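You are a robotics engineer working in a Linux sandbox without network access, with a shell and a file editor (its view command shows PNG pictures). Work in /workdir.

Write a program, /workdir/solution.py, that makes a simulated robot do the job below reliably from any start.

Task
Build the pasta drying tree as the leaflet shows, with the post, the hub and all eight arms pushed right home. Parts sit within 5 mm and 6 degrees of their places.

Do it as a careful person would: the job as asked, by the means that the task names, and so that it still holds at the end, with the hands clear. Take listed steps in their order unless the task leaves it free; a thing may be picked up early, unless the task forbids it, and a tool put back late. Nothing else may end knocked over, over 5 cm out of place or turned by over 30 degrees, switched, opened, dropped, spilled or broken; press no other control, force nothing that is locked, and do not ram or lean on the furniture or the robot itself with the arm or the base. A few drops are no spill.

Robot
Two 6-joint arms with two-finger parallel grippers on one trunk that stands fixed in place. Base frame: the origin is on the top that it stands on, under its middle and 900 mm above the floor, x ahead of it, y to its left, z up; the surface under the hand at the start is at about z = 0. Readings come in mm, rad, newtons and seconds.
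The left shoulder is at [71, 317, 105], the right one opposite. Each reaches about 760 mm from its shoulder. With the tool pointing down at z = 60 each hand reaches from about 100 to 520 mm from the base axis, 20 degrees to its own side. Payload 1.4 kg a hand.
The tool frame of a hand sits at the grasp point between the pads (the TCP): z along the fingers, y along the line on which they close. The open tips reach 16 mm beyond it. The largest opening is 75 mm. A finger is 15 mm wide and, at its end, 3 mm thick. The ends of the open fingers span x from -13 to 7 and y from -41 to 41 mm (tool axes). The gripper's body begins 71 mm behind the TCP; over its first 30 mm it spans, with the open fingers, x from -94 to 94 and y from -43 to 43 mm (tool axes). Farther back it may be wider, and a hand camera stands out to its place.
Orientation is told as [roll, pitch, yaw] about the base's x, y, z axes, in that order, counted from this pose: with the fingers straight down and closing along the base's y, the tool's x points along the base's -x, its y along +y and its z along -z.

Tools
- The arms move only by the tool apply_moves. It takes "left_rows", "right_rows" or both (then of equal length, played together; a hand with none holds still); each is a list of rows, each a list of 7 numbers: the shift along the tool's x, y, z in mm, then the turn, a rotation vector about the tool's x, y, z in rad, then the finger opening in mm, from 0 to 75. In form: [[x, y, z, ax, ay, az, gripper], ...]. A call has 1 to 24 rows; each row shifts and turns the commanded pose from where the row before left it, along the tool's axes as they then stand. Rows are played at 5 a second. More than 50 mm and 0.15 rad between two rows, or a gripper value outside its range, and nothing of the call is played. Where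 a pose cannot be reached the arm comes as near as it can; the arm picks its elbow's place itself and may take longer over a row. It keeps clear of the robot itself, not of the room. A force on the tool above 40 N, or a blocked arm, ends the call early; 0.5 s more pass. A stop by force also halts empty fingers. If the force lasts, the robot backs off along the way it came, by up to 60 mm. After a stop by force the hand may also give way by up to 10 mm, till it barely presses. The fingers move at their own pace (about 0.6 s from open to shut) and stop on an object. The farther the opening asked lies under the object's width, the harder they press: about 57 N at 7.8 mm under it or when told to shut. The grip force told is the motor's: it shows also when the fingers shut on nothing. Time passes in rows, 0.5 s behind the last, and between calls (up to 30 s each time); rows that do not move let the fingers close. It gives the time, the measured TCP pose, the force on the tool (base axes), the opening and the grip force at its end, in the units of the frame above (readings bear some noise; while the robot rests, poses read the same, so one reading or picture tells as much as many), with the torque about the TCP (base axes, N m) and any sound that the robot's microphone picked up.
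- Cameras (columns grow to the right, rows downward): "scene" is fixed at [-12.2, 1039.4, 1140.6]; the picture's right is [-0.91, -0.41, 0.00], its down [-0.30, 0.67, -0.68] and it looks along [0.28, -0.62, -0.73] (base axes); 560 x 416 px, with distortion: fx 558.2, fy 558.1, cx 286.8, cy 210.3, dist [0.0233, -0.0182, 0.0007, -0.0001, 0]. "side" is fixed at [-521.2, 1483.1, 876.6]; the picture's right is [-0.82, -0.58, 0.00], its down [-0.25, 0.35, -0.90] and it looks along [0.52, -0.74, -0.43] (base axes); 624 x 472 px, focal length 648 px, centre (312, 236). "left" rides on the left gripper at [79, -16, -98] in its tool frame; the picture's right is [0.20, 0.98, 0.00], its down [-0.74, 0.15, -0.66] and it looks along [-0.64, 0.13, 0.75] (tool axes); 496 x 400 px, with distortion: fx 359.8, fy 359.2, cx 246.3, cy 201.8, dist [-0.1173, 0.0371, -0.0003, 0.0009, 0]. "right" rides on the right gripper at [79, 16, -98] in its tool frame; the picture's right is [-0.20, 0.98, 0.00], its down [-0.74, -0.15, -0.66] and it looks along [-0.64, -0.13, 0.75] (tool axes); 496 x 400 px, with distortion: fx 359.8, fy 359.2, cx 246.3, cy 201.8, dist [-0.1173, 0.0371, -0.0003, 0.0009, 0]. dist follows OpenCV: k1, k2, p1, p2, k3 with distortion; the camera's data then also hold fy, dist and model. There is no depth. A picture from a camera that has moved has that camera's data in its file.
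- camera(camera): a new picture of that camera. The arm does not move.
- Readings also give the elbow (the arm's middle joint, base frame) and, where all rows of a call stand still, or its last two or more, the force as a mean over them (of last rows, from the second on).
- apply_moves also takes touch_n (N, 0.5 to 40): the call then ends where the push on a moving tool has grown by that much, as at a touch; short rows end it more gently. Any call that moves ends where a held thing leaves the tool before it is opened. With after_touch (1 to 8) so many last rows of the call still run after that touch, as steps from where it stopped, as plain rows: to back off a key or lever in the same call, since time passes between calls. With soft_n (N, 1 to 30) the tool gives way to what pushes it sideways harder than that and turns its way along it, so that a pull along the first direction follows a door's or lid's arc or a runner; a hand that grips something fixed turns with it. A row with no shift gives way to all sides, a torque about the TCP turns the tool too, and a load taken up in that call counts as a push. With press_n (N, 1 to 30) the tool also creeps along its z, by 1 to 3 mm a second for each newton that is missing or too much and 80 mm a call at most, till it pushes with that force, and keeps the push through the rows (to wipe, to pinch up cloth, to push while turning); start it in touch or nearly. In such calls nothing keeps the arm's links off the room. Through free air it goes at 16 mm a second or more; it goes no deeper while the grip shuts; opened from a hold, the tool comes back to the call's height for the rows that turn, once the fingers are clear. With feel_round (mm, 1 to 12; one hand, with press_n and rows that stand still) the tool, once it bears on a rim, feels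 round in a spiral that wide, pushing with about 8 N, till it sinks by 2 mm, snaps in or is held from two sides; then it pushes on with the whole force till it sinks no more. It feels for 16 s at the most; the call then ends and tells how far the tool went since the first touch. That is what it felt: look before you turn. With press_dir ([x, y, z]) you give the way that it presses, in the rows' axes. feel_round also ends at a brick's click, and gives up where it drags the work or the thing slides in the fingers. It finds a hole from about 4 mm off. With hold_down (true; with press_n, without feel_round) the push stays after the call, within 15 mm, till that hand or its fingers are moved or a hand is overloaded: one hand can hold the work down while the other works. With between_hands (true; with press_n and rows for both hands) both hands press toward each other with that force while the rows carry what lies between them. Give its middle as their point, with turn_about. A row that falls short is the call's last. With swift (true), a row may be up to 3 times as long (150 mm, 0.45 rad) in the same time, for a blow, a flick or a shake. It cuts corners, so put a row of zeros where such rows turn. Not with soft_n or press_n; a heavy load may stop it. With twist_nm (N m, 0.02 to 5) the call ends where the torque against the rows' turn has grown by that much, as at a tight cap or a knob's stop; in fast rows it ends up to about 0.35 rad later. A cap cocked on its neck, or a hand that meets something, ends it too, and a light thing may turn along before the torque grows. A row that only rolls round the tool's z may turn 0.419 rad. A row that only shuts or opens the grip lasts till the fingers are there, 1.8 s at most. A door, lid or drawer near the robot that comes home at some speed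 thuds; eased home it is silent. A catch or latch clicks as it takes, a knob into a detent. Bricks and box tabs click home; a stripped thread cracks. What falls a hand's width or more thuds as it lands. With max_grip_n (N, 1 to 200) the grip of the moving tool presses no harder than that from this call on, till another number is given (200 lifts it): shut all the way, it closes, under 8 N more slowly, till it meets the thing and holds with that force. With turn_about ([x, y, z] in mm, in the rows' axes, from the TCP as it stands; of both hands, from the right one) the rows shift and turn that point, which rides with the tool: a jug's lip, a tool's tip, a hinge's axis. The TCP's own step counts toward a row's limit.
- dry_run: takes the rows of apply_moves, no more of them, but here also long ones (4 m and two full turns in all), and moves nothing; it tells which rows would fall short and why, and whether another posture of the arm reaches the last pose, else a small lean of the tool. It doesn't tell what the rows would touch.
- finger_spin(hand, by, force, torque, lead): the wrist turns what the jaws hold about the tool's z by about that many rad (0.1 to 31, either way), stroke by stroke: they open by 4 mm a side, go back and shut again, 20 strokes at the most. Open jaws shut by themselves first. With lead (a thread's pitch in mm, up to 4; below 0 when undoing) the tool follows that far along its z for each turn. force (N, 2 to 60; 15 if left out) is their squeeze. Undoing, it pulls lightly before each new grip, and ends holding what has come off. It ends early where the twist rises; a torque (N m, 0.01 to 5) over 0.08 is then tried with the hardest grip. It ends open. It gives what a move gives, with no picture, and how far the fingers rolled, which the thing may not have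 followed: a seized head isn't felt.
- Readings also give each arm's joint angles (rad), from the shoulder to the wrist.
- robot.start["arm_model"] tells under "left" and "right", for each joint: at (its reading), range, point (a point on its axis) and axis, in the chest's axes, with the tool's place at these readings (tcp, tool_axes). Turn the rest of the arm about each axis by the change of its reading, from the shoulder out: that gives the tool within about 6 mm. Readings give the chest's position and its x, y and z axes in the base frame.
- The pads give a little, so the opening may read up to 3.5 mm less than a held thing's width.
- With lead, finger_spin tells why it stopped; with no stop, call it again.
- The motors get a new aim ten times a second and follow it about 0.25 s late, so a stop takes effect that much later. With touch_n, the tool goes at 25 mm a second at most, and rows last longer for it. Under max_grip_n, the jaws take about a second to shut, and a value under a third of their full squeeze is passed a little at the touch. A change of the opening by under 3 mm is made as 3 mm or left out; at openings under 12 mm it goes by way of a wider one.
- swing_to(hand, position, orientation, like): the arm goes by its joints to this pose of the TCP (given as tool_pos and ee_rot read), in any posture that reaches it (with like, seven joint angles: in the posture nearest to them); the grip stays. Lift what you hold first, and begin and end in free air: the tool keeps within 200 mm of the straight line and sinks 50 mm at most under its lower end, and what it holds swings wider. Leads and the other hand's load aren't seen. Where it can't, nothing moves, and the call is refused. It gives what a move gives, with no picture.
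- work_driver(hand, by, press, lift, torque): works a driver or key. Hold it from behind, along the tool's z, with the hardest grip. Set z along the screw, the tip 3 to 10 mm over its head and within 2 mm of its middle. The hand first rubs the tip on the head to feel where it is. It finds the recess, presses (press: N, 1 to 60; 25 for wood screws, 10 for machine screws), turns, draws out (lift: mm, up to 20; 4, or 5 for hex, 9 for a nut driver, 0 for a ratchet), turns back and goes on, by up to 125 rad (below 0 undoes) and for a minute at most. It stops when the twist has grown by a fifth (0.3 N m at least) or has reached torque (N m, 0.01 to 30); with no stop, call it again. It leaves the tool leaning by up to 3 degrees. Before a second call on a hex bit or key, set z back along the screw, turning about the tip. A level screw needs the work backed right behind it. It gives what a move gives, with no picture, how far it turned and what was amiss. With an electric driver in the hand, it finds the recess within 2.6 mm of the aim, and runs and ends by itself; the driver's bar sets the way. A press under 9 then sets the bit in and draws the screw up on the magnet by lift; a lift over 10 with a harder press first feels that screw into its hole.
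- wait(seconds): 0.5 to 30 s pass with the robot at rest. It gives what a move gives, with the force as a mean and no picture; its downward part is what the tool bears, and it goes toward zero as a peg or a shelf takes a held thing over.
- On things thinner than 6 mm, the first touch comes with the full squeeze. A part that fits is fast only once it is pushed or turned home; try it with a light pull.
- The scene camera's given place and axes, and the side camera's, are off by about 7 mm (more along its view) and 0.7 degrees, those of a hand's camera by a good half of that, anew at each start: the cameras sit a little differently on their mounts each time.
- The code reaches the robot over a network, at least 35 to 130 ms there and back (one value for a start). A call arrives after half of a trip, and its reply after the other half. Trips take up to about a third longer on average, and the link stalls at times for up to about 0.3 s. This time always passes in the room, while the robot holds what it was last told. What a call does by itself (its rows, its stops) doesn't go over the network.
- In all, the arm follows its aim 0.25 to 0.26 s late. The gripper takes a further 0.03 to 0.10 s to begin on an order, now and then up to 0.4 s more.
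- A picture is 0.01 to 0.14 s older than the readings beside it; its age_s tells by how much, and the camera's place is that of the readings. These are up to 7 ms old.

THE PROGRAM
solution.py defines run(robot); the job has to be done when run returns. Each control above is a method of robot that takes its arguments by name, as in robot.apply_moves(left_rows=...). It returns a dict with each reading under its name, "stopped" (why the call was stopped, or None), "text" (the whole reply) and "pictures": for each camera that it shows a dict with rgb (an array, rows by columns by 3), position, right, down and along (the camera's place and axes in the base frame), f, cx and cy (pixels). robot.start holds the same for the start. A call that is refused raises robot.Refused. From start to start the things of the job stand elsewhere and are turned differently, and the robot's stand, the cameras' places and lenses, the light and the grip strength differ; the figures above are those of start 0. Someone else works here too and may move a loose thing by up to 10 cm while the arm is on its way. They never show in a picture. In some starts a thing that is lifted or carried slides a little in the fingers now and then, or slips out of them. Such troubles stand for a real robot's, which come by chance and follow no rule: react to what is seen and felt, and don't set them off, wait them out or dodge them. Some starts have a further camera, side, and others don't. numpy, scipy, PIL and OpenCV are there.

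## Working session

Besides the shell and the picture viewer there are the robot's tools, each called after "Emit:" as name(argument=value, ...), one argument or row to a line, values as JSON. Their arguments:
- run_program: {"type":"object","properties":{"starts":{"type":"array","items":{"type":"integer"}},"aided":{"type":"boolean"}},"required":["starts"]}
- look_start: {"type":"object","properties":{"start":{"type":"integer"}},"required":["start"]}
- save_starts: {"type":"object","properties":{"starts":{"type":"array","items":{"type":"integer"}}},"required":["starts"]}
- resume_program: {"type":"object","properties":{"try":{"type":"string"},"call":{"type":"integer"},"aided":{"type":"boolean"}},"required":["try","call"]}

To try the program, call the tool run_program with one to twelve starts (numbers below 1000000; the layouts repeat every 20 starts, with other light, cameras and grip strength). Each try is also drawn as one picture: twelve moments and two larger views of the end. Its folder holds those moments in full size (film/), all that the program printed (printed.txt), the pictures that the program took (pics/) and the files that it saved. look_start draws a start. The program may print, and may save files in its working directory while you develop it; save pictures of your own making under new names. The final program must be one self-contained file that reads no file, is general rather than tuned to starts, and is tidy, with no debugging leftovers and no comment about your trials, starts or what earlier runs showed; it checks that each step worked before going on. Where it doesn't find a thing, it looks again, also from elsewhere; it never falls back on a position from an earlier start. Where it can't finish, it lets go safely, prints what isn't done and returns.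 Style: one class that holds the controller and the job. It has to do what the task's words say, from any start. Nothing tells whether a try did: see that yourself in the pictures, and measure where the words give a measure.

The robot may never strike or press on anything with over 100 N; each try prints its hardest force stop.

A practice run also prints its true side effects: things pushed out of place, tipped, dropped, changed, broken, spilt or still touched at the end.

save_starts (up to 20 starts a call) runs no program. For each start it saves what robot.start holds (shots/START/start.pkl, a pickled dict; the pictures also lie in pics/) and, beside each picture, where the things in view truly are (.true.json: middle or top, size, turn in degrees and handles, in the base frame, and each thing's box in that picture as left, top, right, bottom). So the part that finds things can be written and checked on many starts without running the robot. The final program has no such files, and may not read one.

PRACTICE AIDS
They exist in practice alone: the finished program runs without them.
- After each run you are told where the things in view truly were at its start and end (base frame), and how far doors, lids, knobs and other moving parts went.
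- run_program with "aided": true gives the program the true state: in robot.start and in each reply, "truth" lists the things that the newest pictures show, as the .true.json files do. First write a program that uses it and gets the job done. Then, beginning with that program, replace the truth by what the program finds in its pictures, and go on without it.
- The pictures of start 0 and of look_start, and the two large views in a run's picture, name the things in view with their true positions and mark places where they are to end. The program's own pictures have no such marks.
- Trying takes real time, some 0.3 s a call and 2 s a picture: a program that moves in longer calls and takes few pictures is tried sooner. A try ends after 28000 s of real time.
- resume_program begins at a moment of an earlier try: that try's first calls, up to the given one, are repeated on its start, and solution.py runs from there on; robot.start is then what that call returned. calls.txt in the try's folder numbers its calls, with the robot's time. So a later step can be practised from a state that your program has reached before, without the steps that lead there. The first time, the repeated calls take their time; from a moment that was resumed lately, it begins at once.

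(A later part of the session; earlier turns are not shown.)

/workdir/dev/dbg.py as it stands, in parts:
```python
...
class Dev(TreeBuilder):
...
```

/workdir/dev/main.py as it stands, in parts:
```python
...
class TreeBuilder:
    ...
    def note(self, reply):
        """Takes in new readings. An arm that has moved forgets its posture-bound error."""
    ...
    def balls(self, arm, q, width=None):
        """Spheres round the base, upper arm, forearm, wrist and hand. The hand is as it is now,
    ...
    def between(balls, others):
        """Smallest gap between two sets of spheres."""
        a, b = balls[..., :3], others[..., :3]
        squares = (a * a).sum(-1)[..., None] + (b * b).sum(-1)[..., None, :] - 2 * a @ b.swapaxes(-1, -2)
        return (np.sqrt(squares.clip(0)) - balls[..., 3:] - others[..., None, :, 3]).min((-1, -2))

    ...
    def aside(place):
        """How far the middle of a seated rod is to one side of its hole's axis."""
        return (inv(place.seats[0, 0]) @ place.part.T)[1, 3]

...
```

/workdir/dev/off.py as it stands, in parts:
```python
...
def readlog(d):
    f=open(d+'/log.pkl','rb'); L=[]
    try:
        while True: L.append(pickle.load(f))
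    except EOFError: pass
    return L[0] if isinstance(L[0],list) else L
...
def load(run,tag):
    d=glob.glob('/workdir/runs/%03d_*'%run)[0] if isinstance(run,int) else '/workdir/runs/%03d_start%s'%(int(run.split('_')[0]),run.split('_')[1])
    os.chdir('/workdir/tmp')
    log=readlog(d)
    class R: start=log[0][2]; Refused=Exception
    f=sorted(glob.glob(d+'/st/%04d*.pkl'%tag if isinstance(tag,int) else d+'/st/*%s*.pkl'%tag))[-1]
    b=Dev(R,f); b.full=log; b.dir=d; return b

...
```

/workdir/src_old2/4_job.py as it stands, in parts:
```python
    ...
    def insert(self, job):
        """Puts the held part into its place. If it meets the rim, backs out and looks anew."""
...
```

Emit:
run_program(
  starts=[101,106,108,111],
  aided=true,
)

```text
start 101: the program ran to its end; ended at 1642 s after 984 calls; force stops 0; side effects: none; picture: runs/044_start101/film.png
truly, at the start (base frame, mm): drying tree post middle [360.0, 20.0, 20.0], turned -90.0 degrees; drying tree hub middle [485.0, 276.0, 38.0], turned 10.0 degrees; drying arm middle [420.0, 394.0, 24.0], turned -90.0 degrees; drying arm middle [420.0, 438.0, 24.0], turned -90.0 degrees; drying arm middle [420.0, 482.0, 24.0], turned -90.0 degrees; drying arm middle [420.0, 526.0, 24.0], turned -90.0 degrees; drying arm middle [420.0, -56.0, 24.0], turned -90.0 degrees; drying arm middle [420.0, -100.0, 24.0], turned -90.0 degrees; drying arm middle [420.0, -144.0, 24.0], turned -90.0 degrees; drying arm middle [420.0, -188.0, 24.0], turned -90.0 degrees; green pastry board middle [365.0, 170.0, 12.0], turned -90.0 degrees; drying tree foot middle [325.0, 170.0, 21.0], turned -90.0 degrees; pasta dough piece middle [320.0, -410.0, 8.0], turned 100.0 degrees; drying tree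 leaflet middle [640.0, 250.0, 133.0], turned -90.0 degrees; salad spinner lid middle [658.0, -270.0, 143.0], turned to -0.0 degrees (shut 0.0, open 100.0); spinner basket middle [660.0, -270.0, 57.0], turned to 0.0 degrees (shut 0.0, open 360.0)
truly, at the end (base frame, mm): drying tree post middle [352.0, 184.0, 144.0], turned 1.0 degrees; drying tree hub middle [352.0, 184.0, 284.0], turned 2.0 degrees; drying arm middle [249.0, 179.0, 277.0], turned -84.0 degrees; drying arm middle [277.0, 254.0, 277.0], turned -141.0 degrees; drying arm middle [423.0, 260.0, 277.0], turned -46.0 degrees; drying arm middle [350.0, 287.0, 277.0], turned 25.0 degrees; drying arm middle [428.0, 113.0, 277.0], turned -126.0 degrees; drying arm middle [456.0, 186.0, 277.0], turned -112.0 degrees; drying arm middle [282.0, 108.0, 278.0], turned -50.0 degrees; drying arm middle [356.0, 81.0, 277.0], turned 26.0 degrees; pasta dough piece middle [320.0, -410.0, 8.0], turned 100.0 degrees; bean cup middle [289.0, 749.0, 35.0], turned 120.0 degrees
truly, parts that move: salad spinner lid turns from 0 (shut) to 100 (open) degrees: -0 at the start, -0 to -0 on the way, -0 at the end; spinner basket turns from 0 (shut) to 360 (open) degrees: 0 at the start, 0 to 0 on the way, 0 at the end; salad spinner crank turns from 0 (shut) to 360 (open) degrees: 0 at the start, 0 to 0 on the way, 0 at the end; middle bench drawer slides from 0 (shut) to 330 (open) mm: 0 at the start, 0 to 0 on the way, 0 at the end
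Setback: the move was stopped: out of reach.
real 1743 s, cpu 385 s

start 106: the program ran to its end; ended at 1531 s after 931 calls; force stops 0; side effects: none; picture: runs/044_start106/film.png
truly, at the start (base frame, mm): drying tree post middle [360.0, 20.0, 20.0], turned -90.0 degrees; drying tree hub middle [440.0, 315.0, 38.0], turned -90.0 degrees; drying arm middle [420.0, 394.0, 24.0], turned -90.0 degrees; drying arm middle [420.0, 438.0, 24.0], turned -90.0 degrees; drying arm middle [420.0, 482.0, 24.0], turned -90.0 degrees; drying arm middle [420.0, 526.0, 24.0], turned -90.0 degrees; drying arm middle [420.0, -56.0, 24.0], turned -90.0 degrees; drying arm middle [420.0, -100.0, 24.0], turned -90.0 degrees; drying arm middle [420.0, -144.0, 24.0], turned -90.0 degrees; drying arm middle [420.0, -188.0, 24.0], turned -90.0 degrees; green pastry board middle [365.0, 170.0, 12.0], turned -90.0 degrees; drying tree foot middle [325.0, 170.0, 21.0], turned -90.0 degrees; pasta dough piece middle [320.0, -410.0, 8.0], turned 100.0 degrees; drying tree leaflet middle [640.0, 250.0, 133.0], turned -90.0 degrees; salad spinner lid middle [658.0, -270.0, 143.0], turned to -0.0 degrees (shut 0.0, open 100.0); spinner basket middle [660.0, -270.0, 57.0], turned to 0.0 degrees (shut 0.0, open 360.0)
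truly, at the end (base frame, mm): drying tree post middle [372.0, 150.0, 144.0], turned -9.0 degrees; drying tree hub middle [372.0, 150.0, 284.0], turned -98.0 degrees; drying arm middle [454.0, 213.0, 277.0], turned -55.0 degrees; drying arm middle [270.0, 164.0, 277.0], turned -90.0 degrees; drying arm middle [310.0, 232.0, 277.0], turned -150.0 degrees; drying arm middle [387.0, 252.0, 277.0], turned 15.0 degrees; drying arm middle [359.0, 48.0, 277.0], turned -4.0 degrees; drying arm middle [474.0, 136.0, 277.0], turned 106.0 degrees; drying arm middle [435.0, 68.0, 277.0], turned 41.0 degrees; drying arm middle [290.0, 88.0, 278.0], turned -60.0 degrees; pasta dough piece middle [320.0, -410.0, 8.0], turned 100.0 degrees
truly, parts that move: salad spinner lid turns from 0 (shut) to 100 (open) degrees: -0 at the start, -0 to -0 on the way, -0 at the end; spinner basket turns from 0 (shut) to 360 (open) degrees: 0 at the start, 0 to 0 on the way, 0 at the end; salad spinner crank turns from 0 (shut) to 360 (open) degrees: 0 at the start, 0 to 0 on the way, 0 at the end
real 1647 s, cpu 397 s

start 108: the program ran to its end; ended at 1498 s after 894 calls; force stops 0; side effects: none; picture: runs/044_start108/film.png
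truly, at the start (base frame, mm): drying tree post middle [310.0, 120.0, 20.0], turned -90.0 degrees; drying tree hub middle [404.0, 416.0, 38.0], turned 28.0 degrees; drying arm middle [370.0, 494.0, 24.0], turned -90.0 degrees; drying arm middle [370.0, 538.0, 24.0], turned -90.0 degrees; drying arm middle [370.0, 582.0, 24.0], turned -90.0 degrees; drying arm middle [370.0, 626.0, 24.0], turned -90.0 degrees; drying arm middle [370.0, 44.0, 24.0], turned -90.0 degrees; drying arm middle [370.0, 0.0, 24.0], turned -90.0 degrees; drying arm middle [370.0, -44.0, 24.0], turned -90.0 degrees; drying arm middle [370.0, -88.0, 24.0], turned -90.0 degrees; pasta dough piece middle [270.0, -310.0, 8.0], turned 100.0 degrees; salad spinner lid middle [608.0, -170.0, 143.0], turned to -0.0 degrees (shut 0.0, open 100.0); spinner basket middle [610.0, -170.0, 57.0], turned to 0.0 degrees (shut 0.0, open 360.0); salad spinner middle [619.0, -170.0, 70.0], turned -90.0 degrees; salad spinner crank middle [657.0, -170.0, 184.0], turned to 0.0 degrees (shut 0.0, open 360.0); bean cup middle [239.0, 849.0, 35.0], turned 120.0 degrees
truly, at the end (base frame, mm): drying tree post middle [379.0, 196.0, 144.0], turned 171.0 degrees; drying tree hub middle [379.0, 196.0, 284.0], turned -9.0 degrees; drying arm middle [481.0, 179.0, 277.0], turned -107.0 degrees; drying arm middle [397.0, 298.0, 277.0], turned 14.0 degrees; drying arm middle [318.0, 279.0, 277.0], turned -151.0 degrees; drying arm middle [462.0, 257.0, 277.0], turned -57.0 degrees; drying arm middle [363.0, 94.0, 277.0], turned -5.0 degrees; drying arm middle [278.0, 214.0, 277.0], turned -93.0 degrees; drying arm middle [295.0, 136.0, 277.0], turned -62.0 degrees; drying arm middle [439.0, 112.0, 277.0], turned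 39.0 degrees; pasta dough piece middle [270.0, -310.0, 8.0], turned 100.0 degrees; bean cup middle [239.0, 849.0, 35.0], turned 120.0 degrees; green pastry board middle [315.0, 270.0, 12.0], turned -90.0 degrees
truly, parts that move: salad spinner lid turns from 0 (shut) to 100 (open) degrees: -0 at the start, -0 to -0 on the way, -0 at the end; spinner basket turns from 0 (shut) to 360 (open) degrees: 0 at the start, 0 to 0 on the way, 0 at the end; salad spinner crank turns from 0 (shut) to 360 (open) degrees: 0 at the start, 0 to 0 on the way, 0 at the end
Setback: there is no clear way for the left arm.
real 1638 s, cpu 368 s

start 111: the program ran to its end; ended at 1548 s after 978 calls; force stops 0; side effects: none; picture: runs/044_start111/film.png
truly, at the start (base frame, mm): drying tree post middle [360.0, 70.0, 20.0], turned -90.0 degrees; drying tree hub middle [428.0, 371.0, 38.0], turned -80.0 degrees; drying arm middle [420.0, 444.0, 24.0], turned -90.0 degrees; drying arm middle [420.0, 488.0, 24.0], turned -90.0 degrees; drying arm middle [420.0, 532.0, 24.0], turned -90.0 degrees; drying arm middle [420.0, 576.0, 24.0], turned -90.0 degrees; drying arm middle [420.0, -6.0, 24.0], turned -90.0 degrees; drying arm middle [420.0, -50.0, 24.0], turned -90.0 degrees; drying arm middle [420.0, -94.0, 24.0], turned -90.0 degrees; drying arm middle [420.0, -138.0, 24.0], turned -90.0 degrees; pasta dough piece middle [320.0, -360.0, 8.0], turned 100.0 degrees; salad spinner lid middle [658.0, -220.0, 143.0], turned to -0.0 degrees (shut 0.0, open 100.0); spinner basket middle [660.0, -220.0, 57.0], turned to 0.0 degrees (shut 0.0, open 360.0); salad spinner middle [669.0, -220.0, 70.0], turned -90.0 degrees; bean cup middle [289.0, 799.0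, 35.0], turned 120.0 degrees; salad spinner crank middle [707.0, -220.0, 184.0], turned to 0.0 degrees (shut 0.0, open 360.0)
truly, at the end (base frame, mm): drying tree post middle [365.0, 200.0, 144.0], turned 171.0 degrees; drying tree hub middle [365.0, 200.0, 284.0], turned -99.0 degrees; drying arm middle [380.0, 302.0, 277.0], turned -12.0 degrees; drying arm middle [304.0, 283.0, 277.0], turned -151.0 degrees; drying arm middle [263.0, 216.0, 277.0], turned -98.0 degrees; drying arm middle [449.0, 261.0, 278.0], turned -57.0 degrees; drying arm middle [350.0, 98.0, 277.0], turned -5.0 degrees; drying arm middle [467.0, 183.0, 277.0], turned -123.0 degrees; drying arm middle [282.0, 139.0, 277.0], turned -61.0 degrees; drying arm middle [426.0, 116.0, 277.0], turned 39.0 degrees; pasta dough piece middle [320.0, -360.0, 8.0], turned 100.0 degrees
truly, parts that move: salad spinner lid turns from 0 (shut) to 100 (open) degrees: -0 at the start, -0 to -0 on the way, -0 at the end; spinner basket turns from 0 (shut) to 360 (open) degrees: 0 at the start, 0 to 0 on the way, 0 at the end; salad spinner crank turns from 0 (shut) to 360 (open) degrees: 0 at the start, 0 to 0 on the way, 0 at the end
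real 1668 s, cpu 358 s
```

```bash
cd /workdir; for s in 101 106 108 111; do echo == $s; sed -n '/aside/,$p' runs/044_start$s/out.txt | grep -vE "^look .*\| [0-9]{1,2} [0-9.]+s$|== mark|^         |inspect" | cut -c1-170; done
```

```text
== 101
   aside [-2.29 -3.91  2.13 -3.47 -1.27  0.19 -0.53  2.46]
      TRUE -1.4 -2.7 +2.6 -2.8 -1.4 +0.0 -0.4 +2.9 hub [352. 184. 284.] 2.0
straighten 2 left 10.2 -20.0 [ 0.58 -0.15 -0.8 ] -0.21
      TRUE -1.4 -2.7 +2.6 -2.8 -1.4 +0.0 -0.4 +2.9 hub [352. 184. 284.] 2.0
   nudge -2.26 14.0 0.3
   nudged 1 [ 0.73 -0.67  0.6 ] -1.42
      TRUE -0.4 -2.7 +2.6 -2.8 -1.4 +0.0 -0.4 +2.9 hub [352. 184. 284.] 2.0
   nudge -1.42 14.0 0.0
   nudged 1 [-0.51 -0.36  0.39] -0.04
      TRUE +1.6 -2.7 +2.6 -2.8 -1.4 +0.0 -0.4 +2.9 hub [352. 184. 284.] 2.0
   nudge -0.04 14.0 0.0
straighten 3 left 13.3 72.0 [ 0.64  0.19 -0.74] -0.41
      TRUE +1.6 -2.7 +2.6 -2.8 -1.4 +0.0 -0.4 +2.9 hub [352. 184. 284.] 2.0
   nudge -3.95 14.0 0.1
   nudged 2 [-1.08 -0.21  0.54] 0.39
      TRUE +1.6 +1.5 +2.6 -2.8 -1.4 -0.6 -0.4 +2.9 hub [352. 184. 284.] 2.0
   nudge 0.39 14.0 0.1
straighten 4 left 13.5 72.0 [ 0.59  0.06 -0.81] 0.58
      TRUE +1.6 +1.5 +2.6 -2.8 -1.4 -0.6 -0.4 +2.9 hub [352. 184. 284.] 2.0
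   nudge 1.84 14.0 0.1
   nudged 1 [0.57 0.26 0.57] -0.0
      TRUE +1.6 +0.8 +1.6 -2.8 -1.4 -0.6 -0.4 +2.9 hub [352. 184. 284.] 2.0
   nudge -0.0 14.0 0.1
straighten 5 left 13.0 38.0 [ 0.72 -0.3  -0.62] 0.41
      TRUE +1.6 +0.8 +1.6 -2.8 -1.4 -0.6 -0.4 +2.9 hub [352. 184. 284.] 2.0
   nudge -3.44 14.0 0.0
   nudged 2 [ 0.34 -0.12  0.13] 0.85
      TRUE +1.6 +0.1 +1.6 +1.5 -1.4 -1.4 -0.4 +2.9 hub [352. 184. 284.] 2.0
   nudge 0.85 14.0 0.0
   nudged 3 [-0.2   0.01 -0.95] -1.32
      TRUE +1.6 +0.1 +1.6 -1.4 -1.4 -1.4 -0.4 +2.9 hub [352. 184. 284.] 2.0
   nudge -1.32 14.0 0.0
   nudged 2 [ 0.52  0.36 -2.02] 1.39
      TRUE +1.6 +0.1 +1.6 +1.5 -1.4 -2.1 -0.4 +2.9 hub [352. 184. 284.] 2.0
straighten 6 right 13.3 72.0 [ 0.42  0.52 -0.74] 0.59
      TRUE +1.6 +0.1 +1.6 +1.5 -1.4 -2.1 -0.4 +2.9 hub [352. 184. 284.] 2.0
look 534 r foot:1.8 post:1.6 hub:1.4 rod4:1.6 rod5:1.1 rod7:1.4 rod9:1.0 rod10:1.2  ABSENT ['rod6'] | 5-rod6 4-rod6 3-rod6 5.7s
   ! 535 None {'right hand out of reach, approached as far as the arm can': 'row 3 (row 3: the arm would meet the other arm; short by 4.0 mm and 0.0 rad)'}
Setback: the move was stopped: out of reach.
straighten 9 left 11.0 -20.0 [ 0.53 -0.29 -0.8 ] 0.21
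      TRUE +1.6 +0.1 +1.6 +1.5 -1.4 -2.1 -0.4 +2.9 hub [352. 184. 284.] 2.0
   nudge 2.39 14.0 0.0
   nudged 0 [-0.57 -0.06  1.28] 1.12
      TRUE +1.6 +0.1 +1.6 +1.5 -1.4 -3.5 -0.4 +1.5 hub [352. 184. 284.] 2.0
   nudge 1.12 14.0 0.0
   nudged 2 [-1.12 -0.78  0.16] -1.85
      TRUE +1.6 +0.1 +1.6 +0.7 -1.4 -4.2 -0.4 -2.1 hub [352. 184. 284.] 2.0
   nudge -1.85 14.0 0.0
   nudged 1 [ 1.88  0.42 -0.26] -0.03
      TRUE +1.6 +0.1 +1.6 +0.7 -1.4 -4.2 -0.4 +0.1 hub [352. 184. 284.] 2.0
   aside [ 0.27 -0.95  0.87  0.22 -1.36 -3.68 -0.47 -0.11]
      TRUE +1.6 +0.1 +1.6 +0.7 -1.4 -4.2 -0.4 +0.1 hub [352. 184. 284.] 2.0
straighten 7 right 13.1 72.0 [ 0.42  0.48 -0.77] 0.01
      TRUE +1.6 +0.1 +1.6 +0.7 -1.4 -4.2 -0.4 +0.1 hub [352. 184. 284.] 2.0
   nudge -3.68 14.0 0.1
   nudged 0 [ 0.67 -1.08 -2.33] -0.57
      TRUE +1.6 +0.1 +1.6 +0.0 -1.4 -0.6 -0.4 +0.1 hub [352. 184. 284.] 2.0
   nudge -0.57 14.0 0.0
   aside [ 0.28 -0.94  0.8   0.03 -1.39 -0.86 -0.52  0.03]
      TRUE +1.6 +0.1 +1.6 +0.0 -1.4 -0.6 -0.4 +0.1 hub [352. 184. 284.] 2.0
   aside [ 0.28 -0.94  0.8   0.03 -1.39 -0.86 -0.52  0.03]
      TRUE +1.6 +0.1 +1.6 +0.0 -1.4 -0.6 -0.4 +0.1 hub [352. 184. 284.] 2.0
== 106
   aside [-0.45 -2.8   1.79 -2.28  3.46 -0.52 -0.59 -0.36]
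      TRUE -1.1 -2.8 +2.0 -2.8 +2.0 -1.4 -1.1 -0.6 hub [372. 150. 284.] -99.0
straighten 3 left 13.3 72.0 [ 0.66  0.07 -0.75] -0.4
      TRUE -1.1 -2.8 +2.0 -2.8 +2.0 -1.4 -1.1 -0.6 hub [372. 150. 284.] -99.0
   nudge -2.8 13.9 0.1
   nudged 1 [-1.6   0.11  0.94] 0.01
      TRUE -1.1 -0.6 +0.8 -3.4 +2.0 -2.8 -2.1 -1.4 hub [372. 150. 284.] -99.0
   nudge 0.01 13.9 0.0
straighten 4 left 13.5 72.0 [ 0.59 -0.03 -0.81] -0.58
      TRUE -1.1 -0.6 +0.8 -3.4 +2.0 -2.8 -2.1 -1.4 hub [372. 150. 284.] -99.0
   nudge 1.77 13.9 0.1
   nudged 3 [ 0.3   0.09 -0.7 ] -0.33
      TRUE -0.3 -1.0 +0.7 -2.4 +2.8 -2.4 -1.3 -0.2 hub [372. 150. 284.] -98.0
   nudge -0.33 13.9 0.1
straighten 5 left 13.0 55.0 [ 0.65 -0.43 -0.62] 0.41
      TRUE -0.3 -1.0 +0.7 -2.4 +2.8 -2.4 -1.3 -0.2 hub [372. 150. 284.] -98.0
   nudge -2.45 13.9 0.1
   nudged 2 [ 0.07 -0.19  0.57] 0.17
      TRUE -0.3 -1.0 +0.7 +1.2 +2.8 -3.8 -1.3 -0.2 hub [372. 150. 284.] -98.0
   nudge 0.17 13.9 0.1
straighten 6 left 13.0 55.0 [ 0.7  -0.27 -0.66] -0.21
      TRUE -0.3 -1.0 +0.7 +1.2 +2.8 -3.8 -1.3 -0.2 hub [372. 150. 284.] -98.0
look 507 l post:1.9 hub:2.1 rod3:2.0 rod9:2.5 rod10:1.6   | 11-rod10 2 2.7s
   nudge 3.06 13.9 0.0
   nudged 2 [ 0.49 -0.87 -0.66] -1.26
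      TRUE -0.3 -1.0 +0.7 +1.2 -1.3 -3.8 -1.3 -0.2 hub [372. 150. 284.] -98.0
   nudge -1.26 13.9 0.1
   nudged 1 [0.32 0.14 0.44] 1.63
      TRUE -0.3 -1.0 +0.7 +1.2 +1.6 -3.8 -1.3 -0.2 hub [372. 150. 284.] -98.0
   nudge 1.63 13.9 0.1
   nudged 2 [ 0.21 -0.3   0.19] -0.62
      TRUE -0.3 -1.0 +0.7 -0.2 -0.3 -3.8 -1.3 -0.2 hub [372. 150. 284.] -98.0
   aside [-1.03 -1.39  0.84 -0.51 -1.06 -4.46 -1.47 -0.54]
      TRUE -0.3 -1.0 +0.7 -0.2 -0.3 -3.8 -1.3 -0.2 hub [372. 150. 284.] -98.0
straighten 7 right 13.1 72.0 [ 0.49  0.41 -0.77] 0.01
      TRUE -0.3 -1.0 +0.7 -0.2 -0.3 -3.8 -1.3 -0.2 hub [372. 150. 284.] -98.0
   nudge -3.9 14.5 0.0
   nudged 0 [ 0.57 -0.42 -0.23] -0.17
      TRUE -0.3 -1.0 +0.7 -0.2 -0.3 -0.2 -1.3 -1.0 hub [372. 150. 284.] -98.0
   nudge -0.17 14.5 0.0
   aside [-0.82 -1.34  0.68 -0.07 -0.1   0.37 -1.05 -0.48]
      TRUE -0.3 -1.0 +0.7 -0.2 -0.3 -0.2 -1.3 -1.0 hub [372. 150. 284.] -98.0
   aside [-0.82 -1.34  0.68 -0.07 -0.1   0.37 -1.05 -0.48]
      TRUE -0.3 -1.0 +0.7 -0.2 -0.3 -0.2 -1.3 -1.0 hub [372. 150. 284.] -98.0
== 108
   aside [-1.41 -1.28  1.18 -3.34  2.85 -2.76 -0.89 -0.1 ]
      TRUE -1.1 -0.6 +1.8 -2.8 +4.0 -2.0 -0.2 +0.8 hub [379. 196. 284.] -9.0
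straighten 2 left 9.9 -20.0 [ 0.51 -0.43 -0.75] -0.41
      TRUE -1.1 -0.6 +1.8 -2.8 +4.0 -2.0 -0.2 +0.8 hub [379. 196. 284.] -9.0
   nudge -1.48 14.0 0.0
   nudged 1 [-1.    0.55  0.51] 0.0
      TRUE +0.8 -1.4 +1.8 -2.8 +4.0 -2.0 -0.2 +0.8 hub [379. 196. 284.] -9.0
   nudge 0.0 14.0 0.1
straighten 3 left 11.1 72.0 [ 0.66  0.05 -0.75] -0.41
      TRUE +0.8 -1.4 +1.8 -2.8 +4.0 -2.0 -0.2 +0.8 hub [379. 196. 284.] -9.0
   nudge -1.38 14.0 0.0
   nudged 1 [-1.23 -0.02  0.17] -0.24
      TRUE +0.8 -0.6 +1.8 -2.8 +4.0 -2.0 -0.2 +0.8 hub [379. 196. 284.] -9.0
   nudge -0.24 14.0 0.1
straighten 5 left 13.2 72.0 [ 0.71 -0.14 -0.69] 0.59
      TRUE +0.8 -0.6 +1.8 -2.8 +4.0 -2.0 -0.2 +0.8 hub [379. 196. 284.] -9.0
   nudge -3.42 14.0 0.0
   nudged 2 [-1.24  1.19  0.32] 0.11
      TRUE +0.8 -0.6 +1.8 +0.8 +4.0 -2.0 -0.2 +0.8 hub [379. 196. 284.] -9.0
   nudge 0.11 14.0 0.1
straighten 6 left 13.0 55.0 [ 0.69 -0.27 -0.66] -0.21
      TRUE +0.8 -0.6 +1.8 +0.8 +4.0 -2.0 -0.2 +0.8 hub [379. 196. 284.] -9.0
   nudge 2.81 14.0 0.0
   nudged 0 [ 0.15  0.56 -0.15] -0.0
      TRUE +0.8 -0.6 +1.8 +0.8 +0.8 -2.0 -0.2 +0.8 hub [379. 196. 284.] -9.0
   nudge -0.0 14.0 0.1
straighten 7 right 13.0 72.0 [ 0.58  0.45 -0.68] 0.0
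      TRUE +0.8 -0.6 +1.8 +0.8 +0.8 -2.0 -0.2 +0.8 hub [379. 196. 284.] -9.0
   nudge -2.92 13.5 0.1
   nudged 1 [ 0.22 -0.36 -0.87] 0.0
      TRUE +0.8 -0.6 +1.8 -0.6 +2.0 +0.8 -0.2 +0.8 hub [379. 196. 284.] -9.0
   nudge 0.0 13.5 0.0
   aside [-0.24 -1.73  1.15 -1.2   1.16 -0.14 -0.6   0.12]
      TRUE +0.8 -0.6 +1.8 -0.6 +2.0 +0.8 -0.2 +0.8 hub [379. 196. 284.] -9.0
   aside [-0.24 -1.73  1.15 -1.2   1.16 -0.14 -0.6   0.12]
      TRUE +0.8 -0.6 +1.8 -0.6 +2.0 +0.8 -0.2 +0.8 hub [379. 196. 284.] -9.0
== 111
   aside [ 1.39 -1.54 -0.5  -3.53  0.44 -1.45 -0.91 -1.79]
      TRUE +0.8 -1.4 -1.1 -3.4 -0.2 -2.8 -2.1 -2.8 hub [365. 200. 284.] -99.0
straighten 2 left 7.3 72.0 [ 0.56 -0.58 -0.59] -0.59
      TRUE +0.8 -1.4 -1.1 -3.4 -0.2 -2.8 -2.1 -2.8 hub [365. 200. 284.] -99.0
   nudge 1.4 13.7 0.0
   nudged 2 [-0.9   0.66 -0.75] -0.88
      TRUE +1.6 -1.0 +0.7 -3.0 +0.7 -1.0 -0.3 -1.0 hub [365. 200. 284.] -98.0
   nudge -0.88 13.7 0.0
   nudged 2 [ 0.67 -0.45  0.47] 0.11
      TRUE +1.6 -1.0 +0.7 -3.0 +0.7 -1.0 -0.3 -1.0 hub [365. 200. 284.] -98.0
   nudge 0.11 13.7 0.0
straighten 3 left 13.3 72.0 [ 0.67  0.06 -0.74] -0.41
      TRUE +1.6 -1.0 +0.7 -3.0 +0.7 -1.0 -0.3 -1.0 hub [365. 200. 284.] -98.0
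   nudge -1.65 13.7 0.0
   nudged 2 [0.65 0.65 1.1 ] 0.44
      TRUE +1.6 +1.2 +0.7 -3.0 +0.7 -1.0 -0.3 -1.0 hub [365. 200. 284.] -98.0
   nudge 0.44 13.7 0.1
straighten 5 left 13.2 55.0 [ 0.7  -0.14 -0.7 ] 0.58
      TRUE +1.6 +1.2 +0.7 -3.0 +0.7 -1.0 -0.3 -1.0 hub [365. 200. 284.] -98.0
   nudge -3.59 13.7 0.1
   nudged 2 [-1.45  0.22 -0.27] 0.41
      TRUE +1.6 +1.2 +0.7 +1.2 +0.7 -1.0 -0.3 -1.0 hub [365. 200. 284.] -98.0
   nudge 0.41 13.7 0.1
straighten 7 right 13.1 72.0 [ 0.42  0.5  -0.76] 0.21
      TRUE +1.6 +1.2 +0.7 +1.2 +0.7 -1.0 -0.3 -1.0 hub [365. 200. 284.] -98.0
   nudge -1.48 13.6 0.0
   nudged 0 [ 1.91 -0.19 -1.11] 0.4
      TRUE +1.6 +1.2 +0.7 +1.2 +0.7 +1.2 -0.3 -1.0 hub [365. 200. 284.] -98.0
   nudge 0.4 13.6 0.1
straighten 9 left 13.4 20.0 [ 0.7  -0.03 -0.72] 0.58
      TRUE +1.6 +1.2 +0.7 +1.2 +0.7 +1.2 -0.3 -1.0 hub [365. 200. 284.] -98.0
   nudge -1.98 13.7 0.1
   nudged 1 [-0.02 -1.15  0.46] -0.98
      TRUE +1.6 +1.2 +0.7 -0.2 +0.7 +1.2 -0.3 +0.4 hub [365. 200. 284.] -98.0
   nudge -0.98 13.7 0.2
   nudged 1 [ 0.04 -0.99 -0.82] 0.77
      TRUE +0.8 +0.0 -1.1 -0.6 -0.2 -0.6 -1.1 +0.0 hub [365. 200. 284.] -99.0
   nudge 0.77 13.7 0.1
   aside [ 0.68 -0.05 -0.72 -0.56  0.39  0.   -1.35  0.46]
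      TRUE +0.8 +0.0 -1.1 -0.6 -0.2 -0.6 -1.1 +0.0 hub [365. 200. 284.] -99.0
   aside [ 0.68 -0.05 -0.72 -0.56  0.39  0.   -1.35  0.46]
      TRUE +0.8 +0.0 -1.1 -0.6 -0.2 -0.6 -1.1 +0.0 hub [365. 200. 284.] -99.0
```

```bash
cd /workdir; grep -n -B9 -A8 "Setback" runs/044_start108/out.txt | cut -c1-190; for r in runs/044_* ; do echo $r ABSENT $(grep -c ABSENT $r/out.txt) SLID $(grep -c SLID $r/out.txt) again $(grep -c 'job again' $r/out.txt) looks $(grep -c '^look' $r/out.txt); done; for r in runs/040_* ; do echo $r ABSENT $(grep -c ABSENT $r/out.txt) SLID $(grep -c SLID $r/out.txt) again $(grep -c 'job again' $r/out.txt) looks $(grep -c '^look' $r/out.txt); done
```

```text
230-         hub [387. 190. 284.] yaw -10.0 tilt 2 | r103.6 dz-2 az127 tilt82
231-== mark 407 job t 1062.8
232-look 408 r foot:0.4 hub:1.1 rod3:2.4 rod4:1.3 rod5:0.4 rod6:0.6 rod7:2.0 rod9:0.5   | 6 1.4s
233-look 411 l post:1.6 hub:2.3 rod3:2.3 rod5:2.7 rod6:2.4 rod7:2.0 rod8:2.1 rod9:2.4   | 54 1.2s
234-look 414 r post:1.5 hub:1.8 rod3:2.0 rod4:1.8 rod5:1.8 rod6:1.9 rod7:2.0 rod8:1.8 rod9:1.7   | 19 0.9s
235-   inspect 5 3 -0.2 0.71 0
236-         hub [379. 196. 284.] yaw -9.0 tilt 0 | r102.8 dz-6 az127 tilt85
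237-== mark 414 job t 1086.8
238-job rod 10 [368.23 628.99  24.43] place 3 left [ 5.  0. 12.] [-0.97  0.    0.26] direct 18.4
239:Setback: there is no clear way for the left arm.
240-== mark 418 job t 1121.8
241-job rod 10 [368.23 628.99  24.43] place 3 left [ 5.  0. 12.] [-0.97  0.    0.26] direct 18.4
242-look 422 l rod10:1.1   | 0 1.6s
243-look 424 l rod10:0.5   | 1 1.5s
244-look 429 l rod10:0.4   | 0 2.0s
245-   seat room 15.647243383286984
246-look 431 l rod10:0.2   | 0 2.2s
247-look 434 r hub:0.5 rod4:0.6 rod7:0.4 rod8:0.4 rod9:0.6 rod10:0.5   | 2 2.1s
runs/044_start101 ABSENT 1 SLID 2 again 0 looks 157
runs/044_start106 ABSENT 0 SLID 0 again 0 looks 156
runs/044_start108 ABSENT 1 SLID 0 again 0 looks 142
runs/044_start111 ABSENT 0 SLID 0 again 0 looks 150
runs/040_start100 ABSENT 0 SLID 0 again 0 looks 117
runs/040_start101 ABSENT 0 SLID 0 again 0 looks 125
runs/040_start102 ABSENT 2 SLID 0 again 1 looks 135
runs/040_start103 ABSENT 1 SLID 0 again 0 looks 135
runs/040_start104 ABSENT 5 SLID 0 again 1 looks 153
runs/040_start106 ABSENT 0 SLID 0 again 0 looks 115
runs/040_start122 ABSENT 0 SLID 0 again 0 looks 129
runs/040_start62 ABSENT 0 SLID 0 again 1 looks 144
```

```bash
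cd /workdir; cat > tmp/side7.py <<'E'
import sys,pickle,glob,os
sys.path.insert(0,'/workdir/dev')
from off import *
for run in sys.argv[1:]:
    L=readlog('/workdir/runs/'+run); print(run)
    for st in sorted(glob.glob(f'/workdir/runs/{run}/st/*.pkl'))[-62::2]:
        b=Dev.__new__(Dev); b.__dict__.update(pickle.load(open(st,'rb'))); n=int(os.path.basename(st)[:4])
        if not all(p.part for p in b.places): continue
        t=[r['time_s'] for _,_,r in L[:n+1] if 'time_s' in r][-1]
        print(n,'%6.0f'%t,' '.join('%+.1f'%b.aside(p) for p in b.places[2:]),'| v',' '.join('%+.1f'%(inv(p.seats[0,0])@p.part.T)[0,3] for p in b.places[2:]),'| out',' '.join('%+.1f'%(inv(p.seats[0,0])@p.part.T)[2,3] for p in b.places[2:]))
E
python tmp/side7.py 044_start101 044_start106
```

```text
044_start101
444   1225 -1.5 -0.7 +2.7 -3.3 -1.3 +0.0 -0.0 +3.7 | v -4.1 -3.3 -4.0 -3.9 -3.7 -3.7 -4.0 -3.6 | out +0.8 +0.7 +0.9 +0.3 +0.5 -0.1 +0.7 +1.8
449   1236 -0.0 +0.0 -0.0 +0.0 -0.0 +0.0 -0.0 +0.0 | v -3.7 -3.7 -3.7 -3.7 -3.7 -3.7 -3.7 -3.7 | out +1.1 +0.6 +0.8 +0.5 +0.7 +0.9 +0.9 +1.9
452   1248 -0.6 -3.5 +1.8 -2.7 -1.7 +0.2 -0.6 +2.3 | v -3.8 -3.5 -3.5 -4.1 -3.8 -2.9 -3.6 -4.1 | out +1.1 -0.0 +0.9 +0.5 +0.7 +1.0 +1.5 +1.9
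457   1268 -2.3 -3.9 +2.1 -3.3 -1.5 +0.2 -0.5 +2.6 | v -4.4 -4.0 -3.8 -3.6 -3.7 -2.7 -3.6 -3.8 | out +0.9 +1.4 +1.2 +1.6 +0.6 +0.8 +1.3 +0.7
464   1291 -2.3 -3.9 +2.1 -3.5 -1.3 +0.2 -0.5 +2.5 | v -4.1 -4.1 -3.9 -3.8 -3.9 -2.7 -3.5 -3.7 | out +0.8 +1.5 +1.2 +0.4 +1.1 +0.8 +1.2 +0.3
472   1302 -0.0 -4.0 +2.1 -3.4 -1.3 +0.2 -0.5 +2.5 | v -3.7 -4.0 -3.7 -3.7 -3.9 -2.7 -3.6 -3.8 | out +1.0 +1.5 +1.1 +0.5 +1.1 +0.8 +1.2 +0.3
480   1315 -0.0 -3.9 +2.1 -3.4 -1.2 +0.2 -0.5 +2.5 | v -3.7 -4.0 -3.7 -3.6 -3.8 -2.7 -3.7 -3.8 | out +1.0 +1.5 +1.1 +0.5 +1.1 +0.8 +1.1 +0.3
489   1326 -0.0 +0.0 +2.1 -3.4 -1.3 +0.2 -0.5 +2.5 | v -3.7 -3.7 -3.7 -3.6 -3.8 -2.7 -3.7 -3.8 | out +1.0 +1.5 +1.2 +0.5 +1.1 +0.7 +1.1 +0.2
496   1340 +0.0 +0.3 +1.9 -3.6 -1.4 +0.0 -0.7 +2.3 | v -3.3 -3.3 -3.7 -3.6 -3.8 -2.7 -3.7 -3.8 | out +1.0 +1.4 +0.9 +0.4 +1.0 +0.7 +1.1 +0.2
507   1357 +0.1 +0.3 -0.0 -3.6 -1.5 -0.0 -0.7 +2.3 | v -3.3 -3.4 -3.3 -3.6 -3.8 -2.8 -3.7 -3.8 | out +0.9 +1.4 +0.9 +0.4 +0.9 +0.7 +1.1 +0.2
516   1369 -0.0 +0.3 +0.2 +0.0 -1.5 +0.0 -0.7 +2.3 | v -3.5 -3.6 -3.6 -3.7 -3.8 -2.8 -3.7 -3.8 | out +0.9 +1.5 +0.7 +0.6 +0.8 +0.4 +1.1 +0.2
525   1380 +0.0 +0.3 +0.2 +0.0 -1.5 +0.1 -0.7 +2.3 | v -3.6 -3.7 -3.6 -3.7 -3.8 -2.8 -3.6 -3.8 | out +0.9 +1.5 +0.7 +0.6 +0.8 +0.4 +1.1 +0.2
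541   1432 +0.1 +0.3 +0.1 +1.4 -1.4 +0.1 -0.6 +2.4 | v -3.6 -3.7 -3.6 -3.1 -3.8 -2.8 -3.8 -3.9 | out +0.9 +1.6 +0.7 +0.6 +0.5 +0.4 +0.9 +0.2
548   1441 +0.1 +0.3 +0.1 +1.4 -1.4 +0.1 -0.6 +0.0 | v -3.7 -3.8 -3.6 -3.1 -3.7 -2.8 -3.8 -3.7 | out +0.9 +1.5 +0.7 +0.6 +0.6 +0.4 +0.9 +0.3
555   1449 +0.1 +0.3 +0.2 +1.4 -1.4 +0.1 -0.7 +0.0 | v -3.7 -3.8 -3.7 -3.1 -3.7 -2.8 -3.8 -3.7 | out +0.9 +1.5 +0.7 +0.6 +0.5 +0.4 +0.9 +0.3
558   1454 +0.1 +0.3 +0.1 +1.4 -1.4 +0.1 -0.7 -0.0 | v -3.7 -3.8 -3.6 -3.1 -3.7 -2.8 -3.8 -3.7 | out +0.9 +1.5 +0.7 +0.6 +0.5 +0.4 +0.9 +0.3
565   1477 +0.8 -0.8 +0.5 +0.4 -0.8 -0.0 -0.2 +0.3 | v -4.0 -4.0 -3.2 -3.5 -3.4 -3.7 -3.8 -3.7 | out +0.8 +1.5 +0.8 +0.7 +0.6 +0.4 +0.9 +0.3
570   1496 +0.5 -0.9 +0.6 +0.4 -1.2 -3.3 -0.2 +0.2 | v -3.9 -4.0 -3.6 -3.6 -3.8 -3.3 -3.8 -3.8 | out +0.3 +1.2 +0.8 +0.4 +0.5 +0.4 +0.9 +0.5
576   1522 +0.3 -1.1 +0.6 +0.3 -1.4 -3.6 -0.4 -0.1 | v -3.9 -4.0 -3.7 -3.6 -3.6 -3.7 -3.7 -3.8 | out +0.2 +1.2 +1.6 +0.3 +0.5 +0.7 +0.7 +1.3
580   1532 +0.3 -1.0 +0.7 +0.2 -1.4 -3.7 -0.5 -0.2 | v -3.9 -4.1 -3.9 -3.6 -3.6 -3.7 -3.8 -3.9 | out +0.1 +1.4 +0.4 +0.1 +0.5 +0.7 +0.9 +1.2
584   1542 +0.3 -1.0 +0.8 +0.3 -1.4 -3.7 -0.5 -0.1 | v -4.0 -4.1 -3.9 -3.6 -3.6 -3.6 -3.7 -3.7 | out +0.3 +1.3 +0.2 -0.1 +0.6 +0.9 +1.1 +0.5
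591   1563 +0.3 -0.9 +0.9 +0.2 -1.3 -3.7 -0.4 -0.1 | v -4.0 -4.1 -3.9 -3.6 -3.6 -3.7 -3.8 -3.8 | out +0.4 +1.5 +0.9 +0.2 +0.5 +0.9 +0.9 +0.6
599   1575 -0.0 +0.0 -0.0 +0.0 -0.0 +0.0 -0.0 +0.0 | v -3.7 -3.7 -3.7 -3.7 -3.7 -3.7 -3.7 -3.7 | out +0.4 +1.6 +0.9 +0.2 +0.5 +1.1 +0.9 +0.5
603   1589 -0.0 +0.0 -0.0 +0.0 -0.0 +0.0 -0.0 +0.0 | v -3.7 -3.7 -3.7 -3.7 -3.7 -3.7 -3.7 -3.7 | out +0.4 +1.6 +0.9 +0.2 +0.5 +1.1 +0.9 +0.5
609   1616 -0.3 -1.0 +0.8 +0.2 -2.8 -1.1 -0.4 -0.1 | v -3.5 -4.0 -3.8 -3.8 -4.5 -3.9 -4.5 -3.2 | out +1.3 +1.6 +1.2 -0.4 +0.6 +0.1 +0.9 +0.6
044_start106
437   1148 -0.3 -3.3 +1.6 -1.3 +3.0 +0.0 +0.3 +1.7 | v -3.6 -3.8 -4.0 -3.7 -4.0 -3.7 -3.6 -2.9 | out +0.5 +0.2 +0.3 +0.8 +1.0 -0.1 +0.5 +1.2
442   1159 -0.0 +0.0 -0.0 +0.0 -0.0 +0.0 -0.0 +0.0 | v -3.7 -3.7 -3.7 -3.7 -3.7 -3.7 -3.7 -3.7 | out +0.6 +0.5 +0.4 +0.8 +1.0 +1.2 +0.6 +1.2
444   1167 -0.2 +0.0 +1.2 -0.0 +2.4 -0.7 -1.0 -0.0 | v -3.6 -3.7 -4.0 -3.7 -3.9 -3.4 -3.5 -3.6 | out +0.6 +0.6 +0.0 +0.8 +0.3 +1.2 +0.9 +1.2
449   1190 -0.4 -2.6 +1.7 -1.8 +3.2 -0.5 -0.6 -1.8 | v -4.1 -4.4 -4.0 -3.5 -4.2 -3.2 -3.8 -5.4 | out +0.7 -0.2 -0.6 +0.3 +0.9 +1.2 +0.6 +1.1
454   1206 -0.4 -2.7 +1.7 -2.1 +3.4 -0.5 -0.6 -0.5 | v -4.1 -4.4 -4.1 -3.9 -4.2 -3.1 -3.5 -4.1 | out +0.5 -0.3 -0.5 +0.1 +1.0 +1.3 +0.8 +1.3
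462   1234 -0.4 -2.8 +1.8 -2.3 +3.5 -0.5 -0.6 -0.4 | v -4.0 -4.4 -4.2 -4.2 -4.1 -3.0 -3.5 -4.0 | out +0.5 -0.3 -0.0 -0.1 +0.5 +1.2 +0.8 +1.1
470   1242 -0.5 +0.0 +1.8 -2.3 +3.5 -0.5 -0.6 -0.4 | v -4.0 -3.7 -4.2 -4.2 -4.1 -3.0 -3.5 -4.0 | out +0.5 -0.2 -0.0 -0.2 +0.5 +1.2 +0.8 +1.1
477   1254 -0.5 +0.0 +1.8 -2.3 +3.4 -0.5 -0.6 -0.4 | v -4.0 -3.9 -4.2 -4.2 -4.1 -3.0 -3.5 -4.0 | out +0.5 -0.2 -0.0 -0.1 +0.5 +1.2 +0.8 +1.1
490   1274 -0.5 +0.0 -0.3 -2.3 +3.5 -0.5 -0.6 -0.4 | v -4.0 -3.8 -3.9 -4.2 -4.1 -3.0 -3.5 -4.0 | out +0.5 -0.2 +0.1 -0.2 +0.5 +1.2 +0.8 +1.1
499   1285 -0.5 -0.0 -0.4 +0.0 +3.3 -0.6 -0.6 -0.4 | v -4.0 -4.0 -3.9 -3.7 -3.9 -3.0 -3.5 -4.0 | out +0.6 -0.1 -0.0 -0.5 +0.7 +1.3 +0.9 +1.1
506   1298 -0.5 -0.1 -0.4 +0.4 +3.3 -0.5 -0.6 -0.4 | v -4.1 -4.0 -3.9 -3.5 -3.9 -3.0 -3.5 -4.0 | out +0.5 -0.1 -0.0 -0.5 +0.7 +1.2 +0.8 +0.9
516   1313 -0.5 -0.1 -0.2 +0.5 -0.0 -0.4 -0.6 -0.3 | v -4.0 -4.1 -3.9 -3.6 -3.7 -3.7 -3.5 -4.0 | out +0.5 -0.1 -0.6 -0.3 +0.7 +1.2 +0.8 +1.0
523   1325 -0.0 +0.0 -0.0 +0.0 -0.0 +0.0 -0.0 +0.0 | v -3.7 -3.7 -3.7 -3.7 -3.7 -3.7 -3.7 -3.7 | out +0.5 -0.0 -0.1 -0.1 +0.7 +1.2 +0.8 +1.0
526   1330 -0.0 +0.0 -0.0 +0.0 -0.0 +0.0 -0.0 +0.0 | v -3.7 -3.7 -3.7 -3.7 -3.7 -3.7 -3.7 -3.7 | out +0.5 -0.0 -0.1 -0.1 +0.7 +1.2 +0.8 +1.0
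531   1350 -0.5 -0.7 +5.5 +0.4 -0.3 -3.7 -1.3 +0.1 | v -4.0 -3.8 -5.0 -3.9 -4.0 -4.3 -2.9 -4.0 | out +0.9 -0.0 -0.1 +0.3 +0.8 +1.1 +0.7 +1.2
535   1364 -1.2 -1.5 +0.8 -0.8 -1.0 -4.7 -2.1 -0.8 | v -4.3 -4.3 -4.2 -3.7 -3.2 -4.1 -3.1 -4.0 | out -0.2 +0.9 +0.4 +0.2 +0.8 +1.1 +0.6 +1.0
542   1393 -1.0 -1.4 +0.8 -0.5 -1.1 -4.5 -1.5 -0.5 | v -4.2 -4.4 -4.3 -3.8 -3.5 -3.9 -3.7 -4.0 | out -0.0 +0.8 +0.2 +0.3 -0.3 +1.2 +0.5 +0.6
549   1401 -0.9 -1.3 +0.9 -0.4 -0.8 +0.0 -1.3 -0.4 | v -4.2 -4.4 -4.3 -3.7 -3.4 -3.7 -3.7 -4.0 | out -0.1 +0.8 +0.3 +0.5 +0.2 +1.2 +0.7 +0.4
552   1406 -1.0 -1.3 +0.9 -0.4 -0.8 -0.2 -1.3 -0.4 | v -4.2 -4.4 -4.3 -3.7 -3.4 -3.1 -3.7 -4.0 | out -0.1 +0.8 +0.2 +0.5 +0.1 +1.2 +0.7 +0.4
558   1427 -1.1 -1.6 +0.0 -0.5 -0.2 +0.0 -0.0 +0.0 | v -3.6 -4.2 -3.4 -3.4 -3.3 -3.7 -3.7 -3.7 | out -0.1 +0.3 +0.3 +0.5 +0.1 +1.2 +0.7 +0.5
563   1451 -0.9 -1.4 +0.5 -0.0 -0.1 +0.3 -2.4 -1.2 | v -4.3 -4.3 -3.9 -3.9 -3.3 -3.1 -3.9 -4.6 | out +0.6 +0.7 +0.1 +0.5 +0.1 +1.3 +1.3 +1.9
568   1471 -0.5 -1.1 +1.0 +0.3 +0.2 +0.5 +0.4 -0.3 | v -4.3 -4.4 -4.0 -3.9 -3.2 -3.1 -4.6 -4.4 | out +0.6 +0.9 +0.4 +0.3 +1.0 +1.4 +0.2 +0.9
574   1494 -0.6 -1.1 +0.9 +0.2 +0.1 +0.5 +0.4 -0.2 | v -4.1 -4.3 -3.9 -3.8 -3.2 -3.1 -4.5 -4.2 | out +0.4 +0.5 +0.4 +0.3 +1.0 +1.3 +0.1 +0.6
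579   1509 -0.7 -1.2 +0.8 +0.0 +0.0 +0.5 -0.4 -0.3 | v -4.1 -4.3 -3.9 -3.7 -3.0 -3.1 -4.5 -4.3 | out +0.5 +0.5 +0.2 +0.1 +1.0 +1.5 +0.4 +1.0
```

```bash
cd /workdir; ls runs/044_start101/st | sed -n '/052[0-9]/,/054[0-9]/p' | head; cat > tmp/side8.py <<'E'
import sys; sys.path.insert(0,'/workdir/dev')
from off import *
b=load('44_101',533)
for n in range(526,538):
    name,kw,r=b.full[n]; print(n,name,[(k,len(v)) for k,v in kw.items() if k.endswith('rows')],r.get('right_tool_pos'),r.get('left_tool_pos'))
b.note(b.full[535][2]); a=b.right
print(np.degrees(a.q),np.degrees(b.left.q))
mv=b.balls(a,a.q); ot=b.balls(b.left,b.left.q)
print(np.array([[b.between(x,y) for y in ot] for x in mv]).round())
E
python tmp/side8.py
```

```text
0521.pkl
0525.pkl
0533.pkl
0541.pkl
526 camera [] None None
527 apply_moves [('left_rows', 4)] [84.0, -516.8, 167.8] [257.8, 277.0, 272.7]
528 apply_moves [('left_rows', 7)] [84.0, -516.8, 167.8] [235.6, 287.1, 293.0]
529 apply_moves [('left_rows', 24)] [84.0, -516.8, 167.8] [79.1, 515.8, 165.3]
530 apply_moves [('left_rows', 1)] [84.0, -516.8, 167.8] [79.0, 515.8, 165.3]
531 apply_moves [('right_rows', 4)] [83.9, -516.8, 167.8] [79.0, 515.8, 165.3]
532 apply_moves [('right_rows', 24)] [346.1, -50.2, 345.4] [79.0, 515.7, 165.2]
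533 apply_moves [('right_rows', 12)] [166.6, 150.1, 322.8] [79.0, 515.6, 165.1]
534 camera [] None None
535 apply_moves [('right_rows', 4)] [172.6, 159.8, 309.6] [79.0, 515.6, 165.1]
536 wait [] [173.1, 159.9, 309.8] [79.0, 515.6, 165.1]
537 apply_moves [('right_rows', 24)] [366.2, -393.4, 321.1] [79.0, 515.5, 165.0]
[ 76.52 -69.25  33.32  85.32 -15.46  82.47] [  85.13 -119.66  105.78   73.81   -0.28    0.28]
[[500. 445. 441. 692. 628.]
 [474. 304. 300. 547. 546.]
 [421. 187. 150. 366. 418.]
 [350. 127.  92. 275. 329.]
 [223.   7.  -3. 241. 235.]]
```

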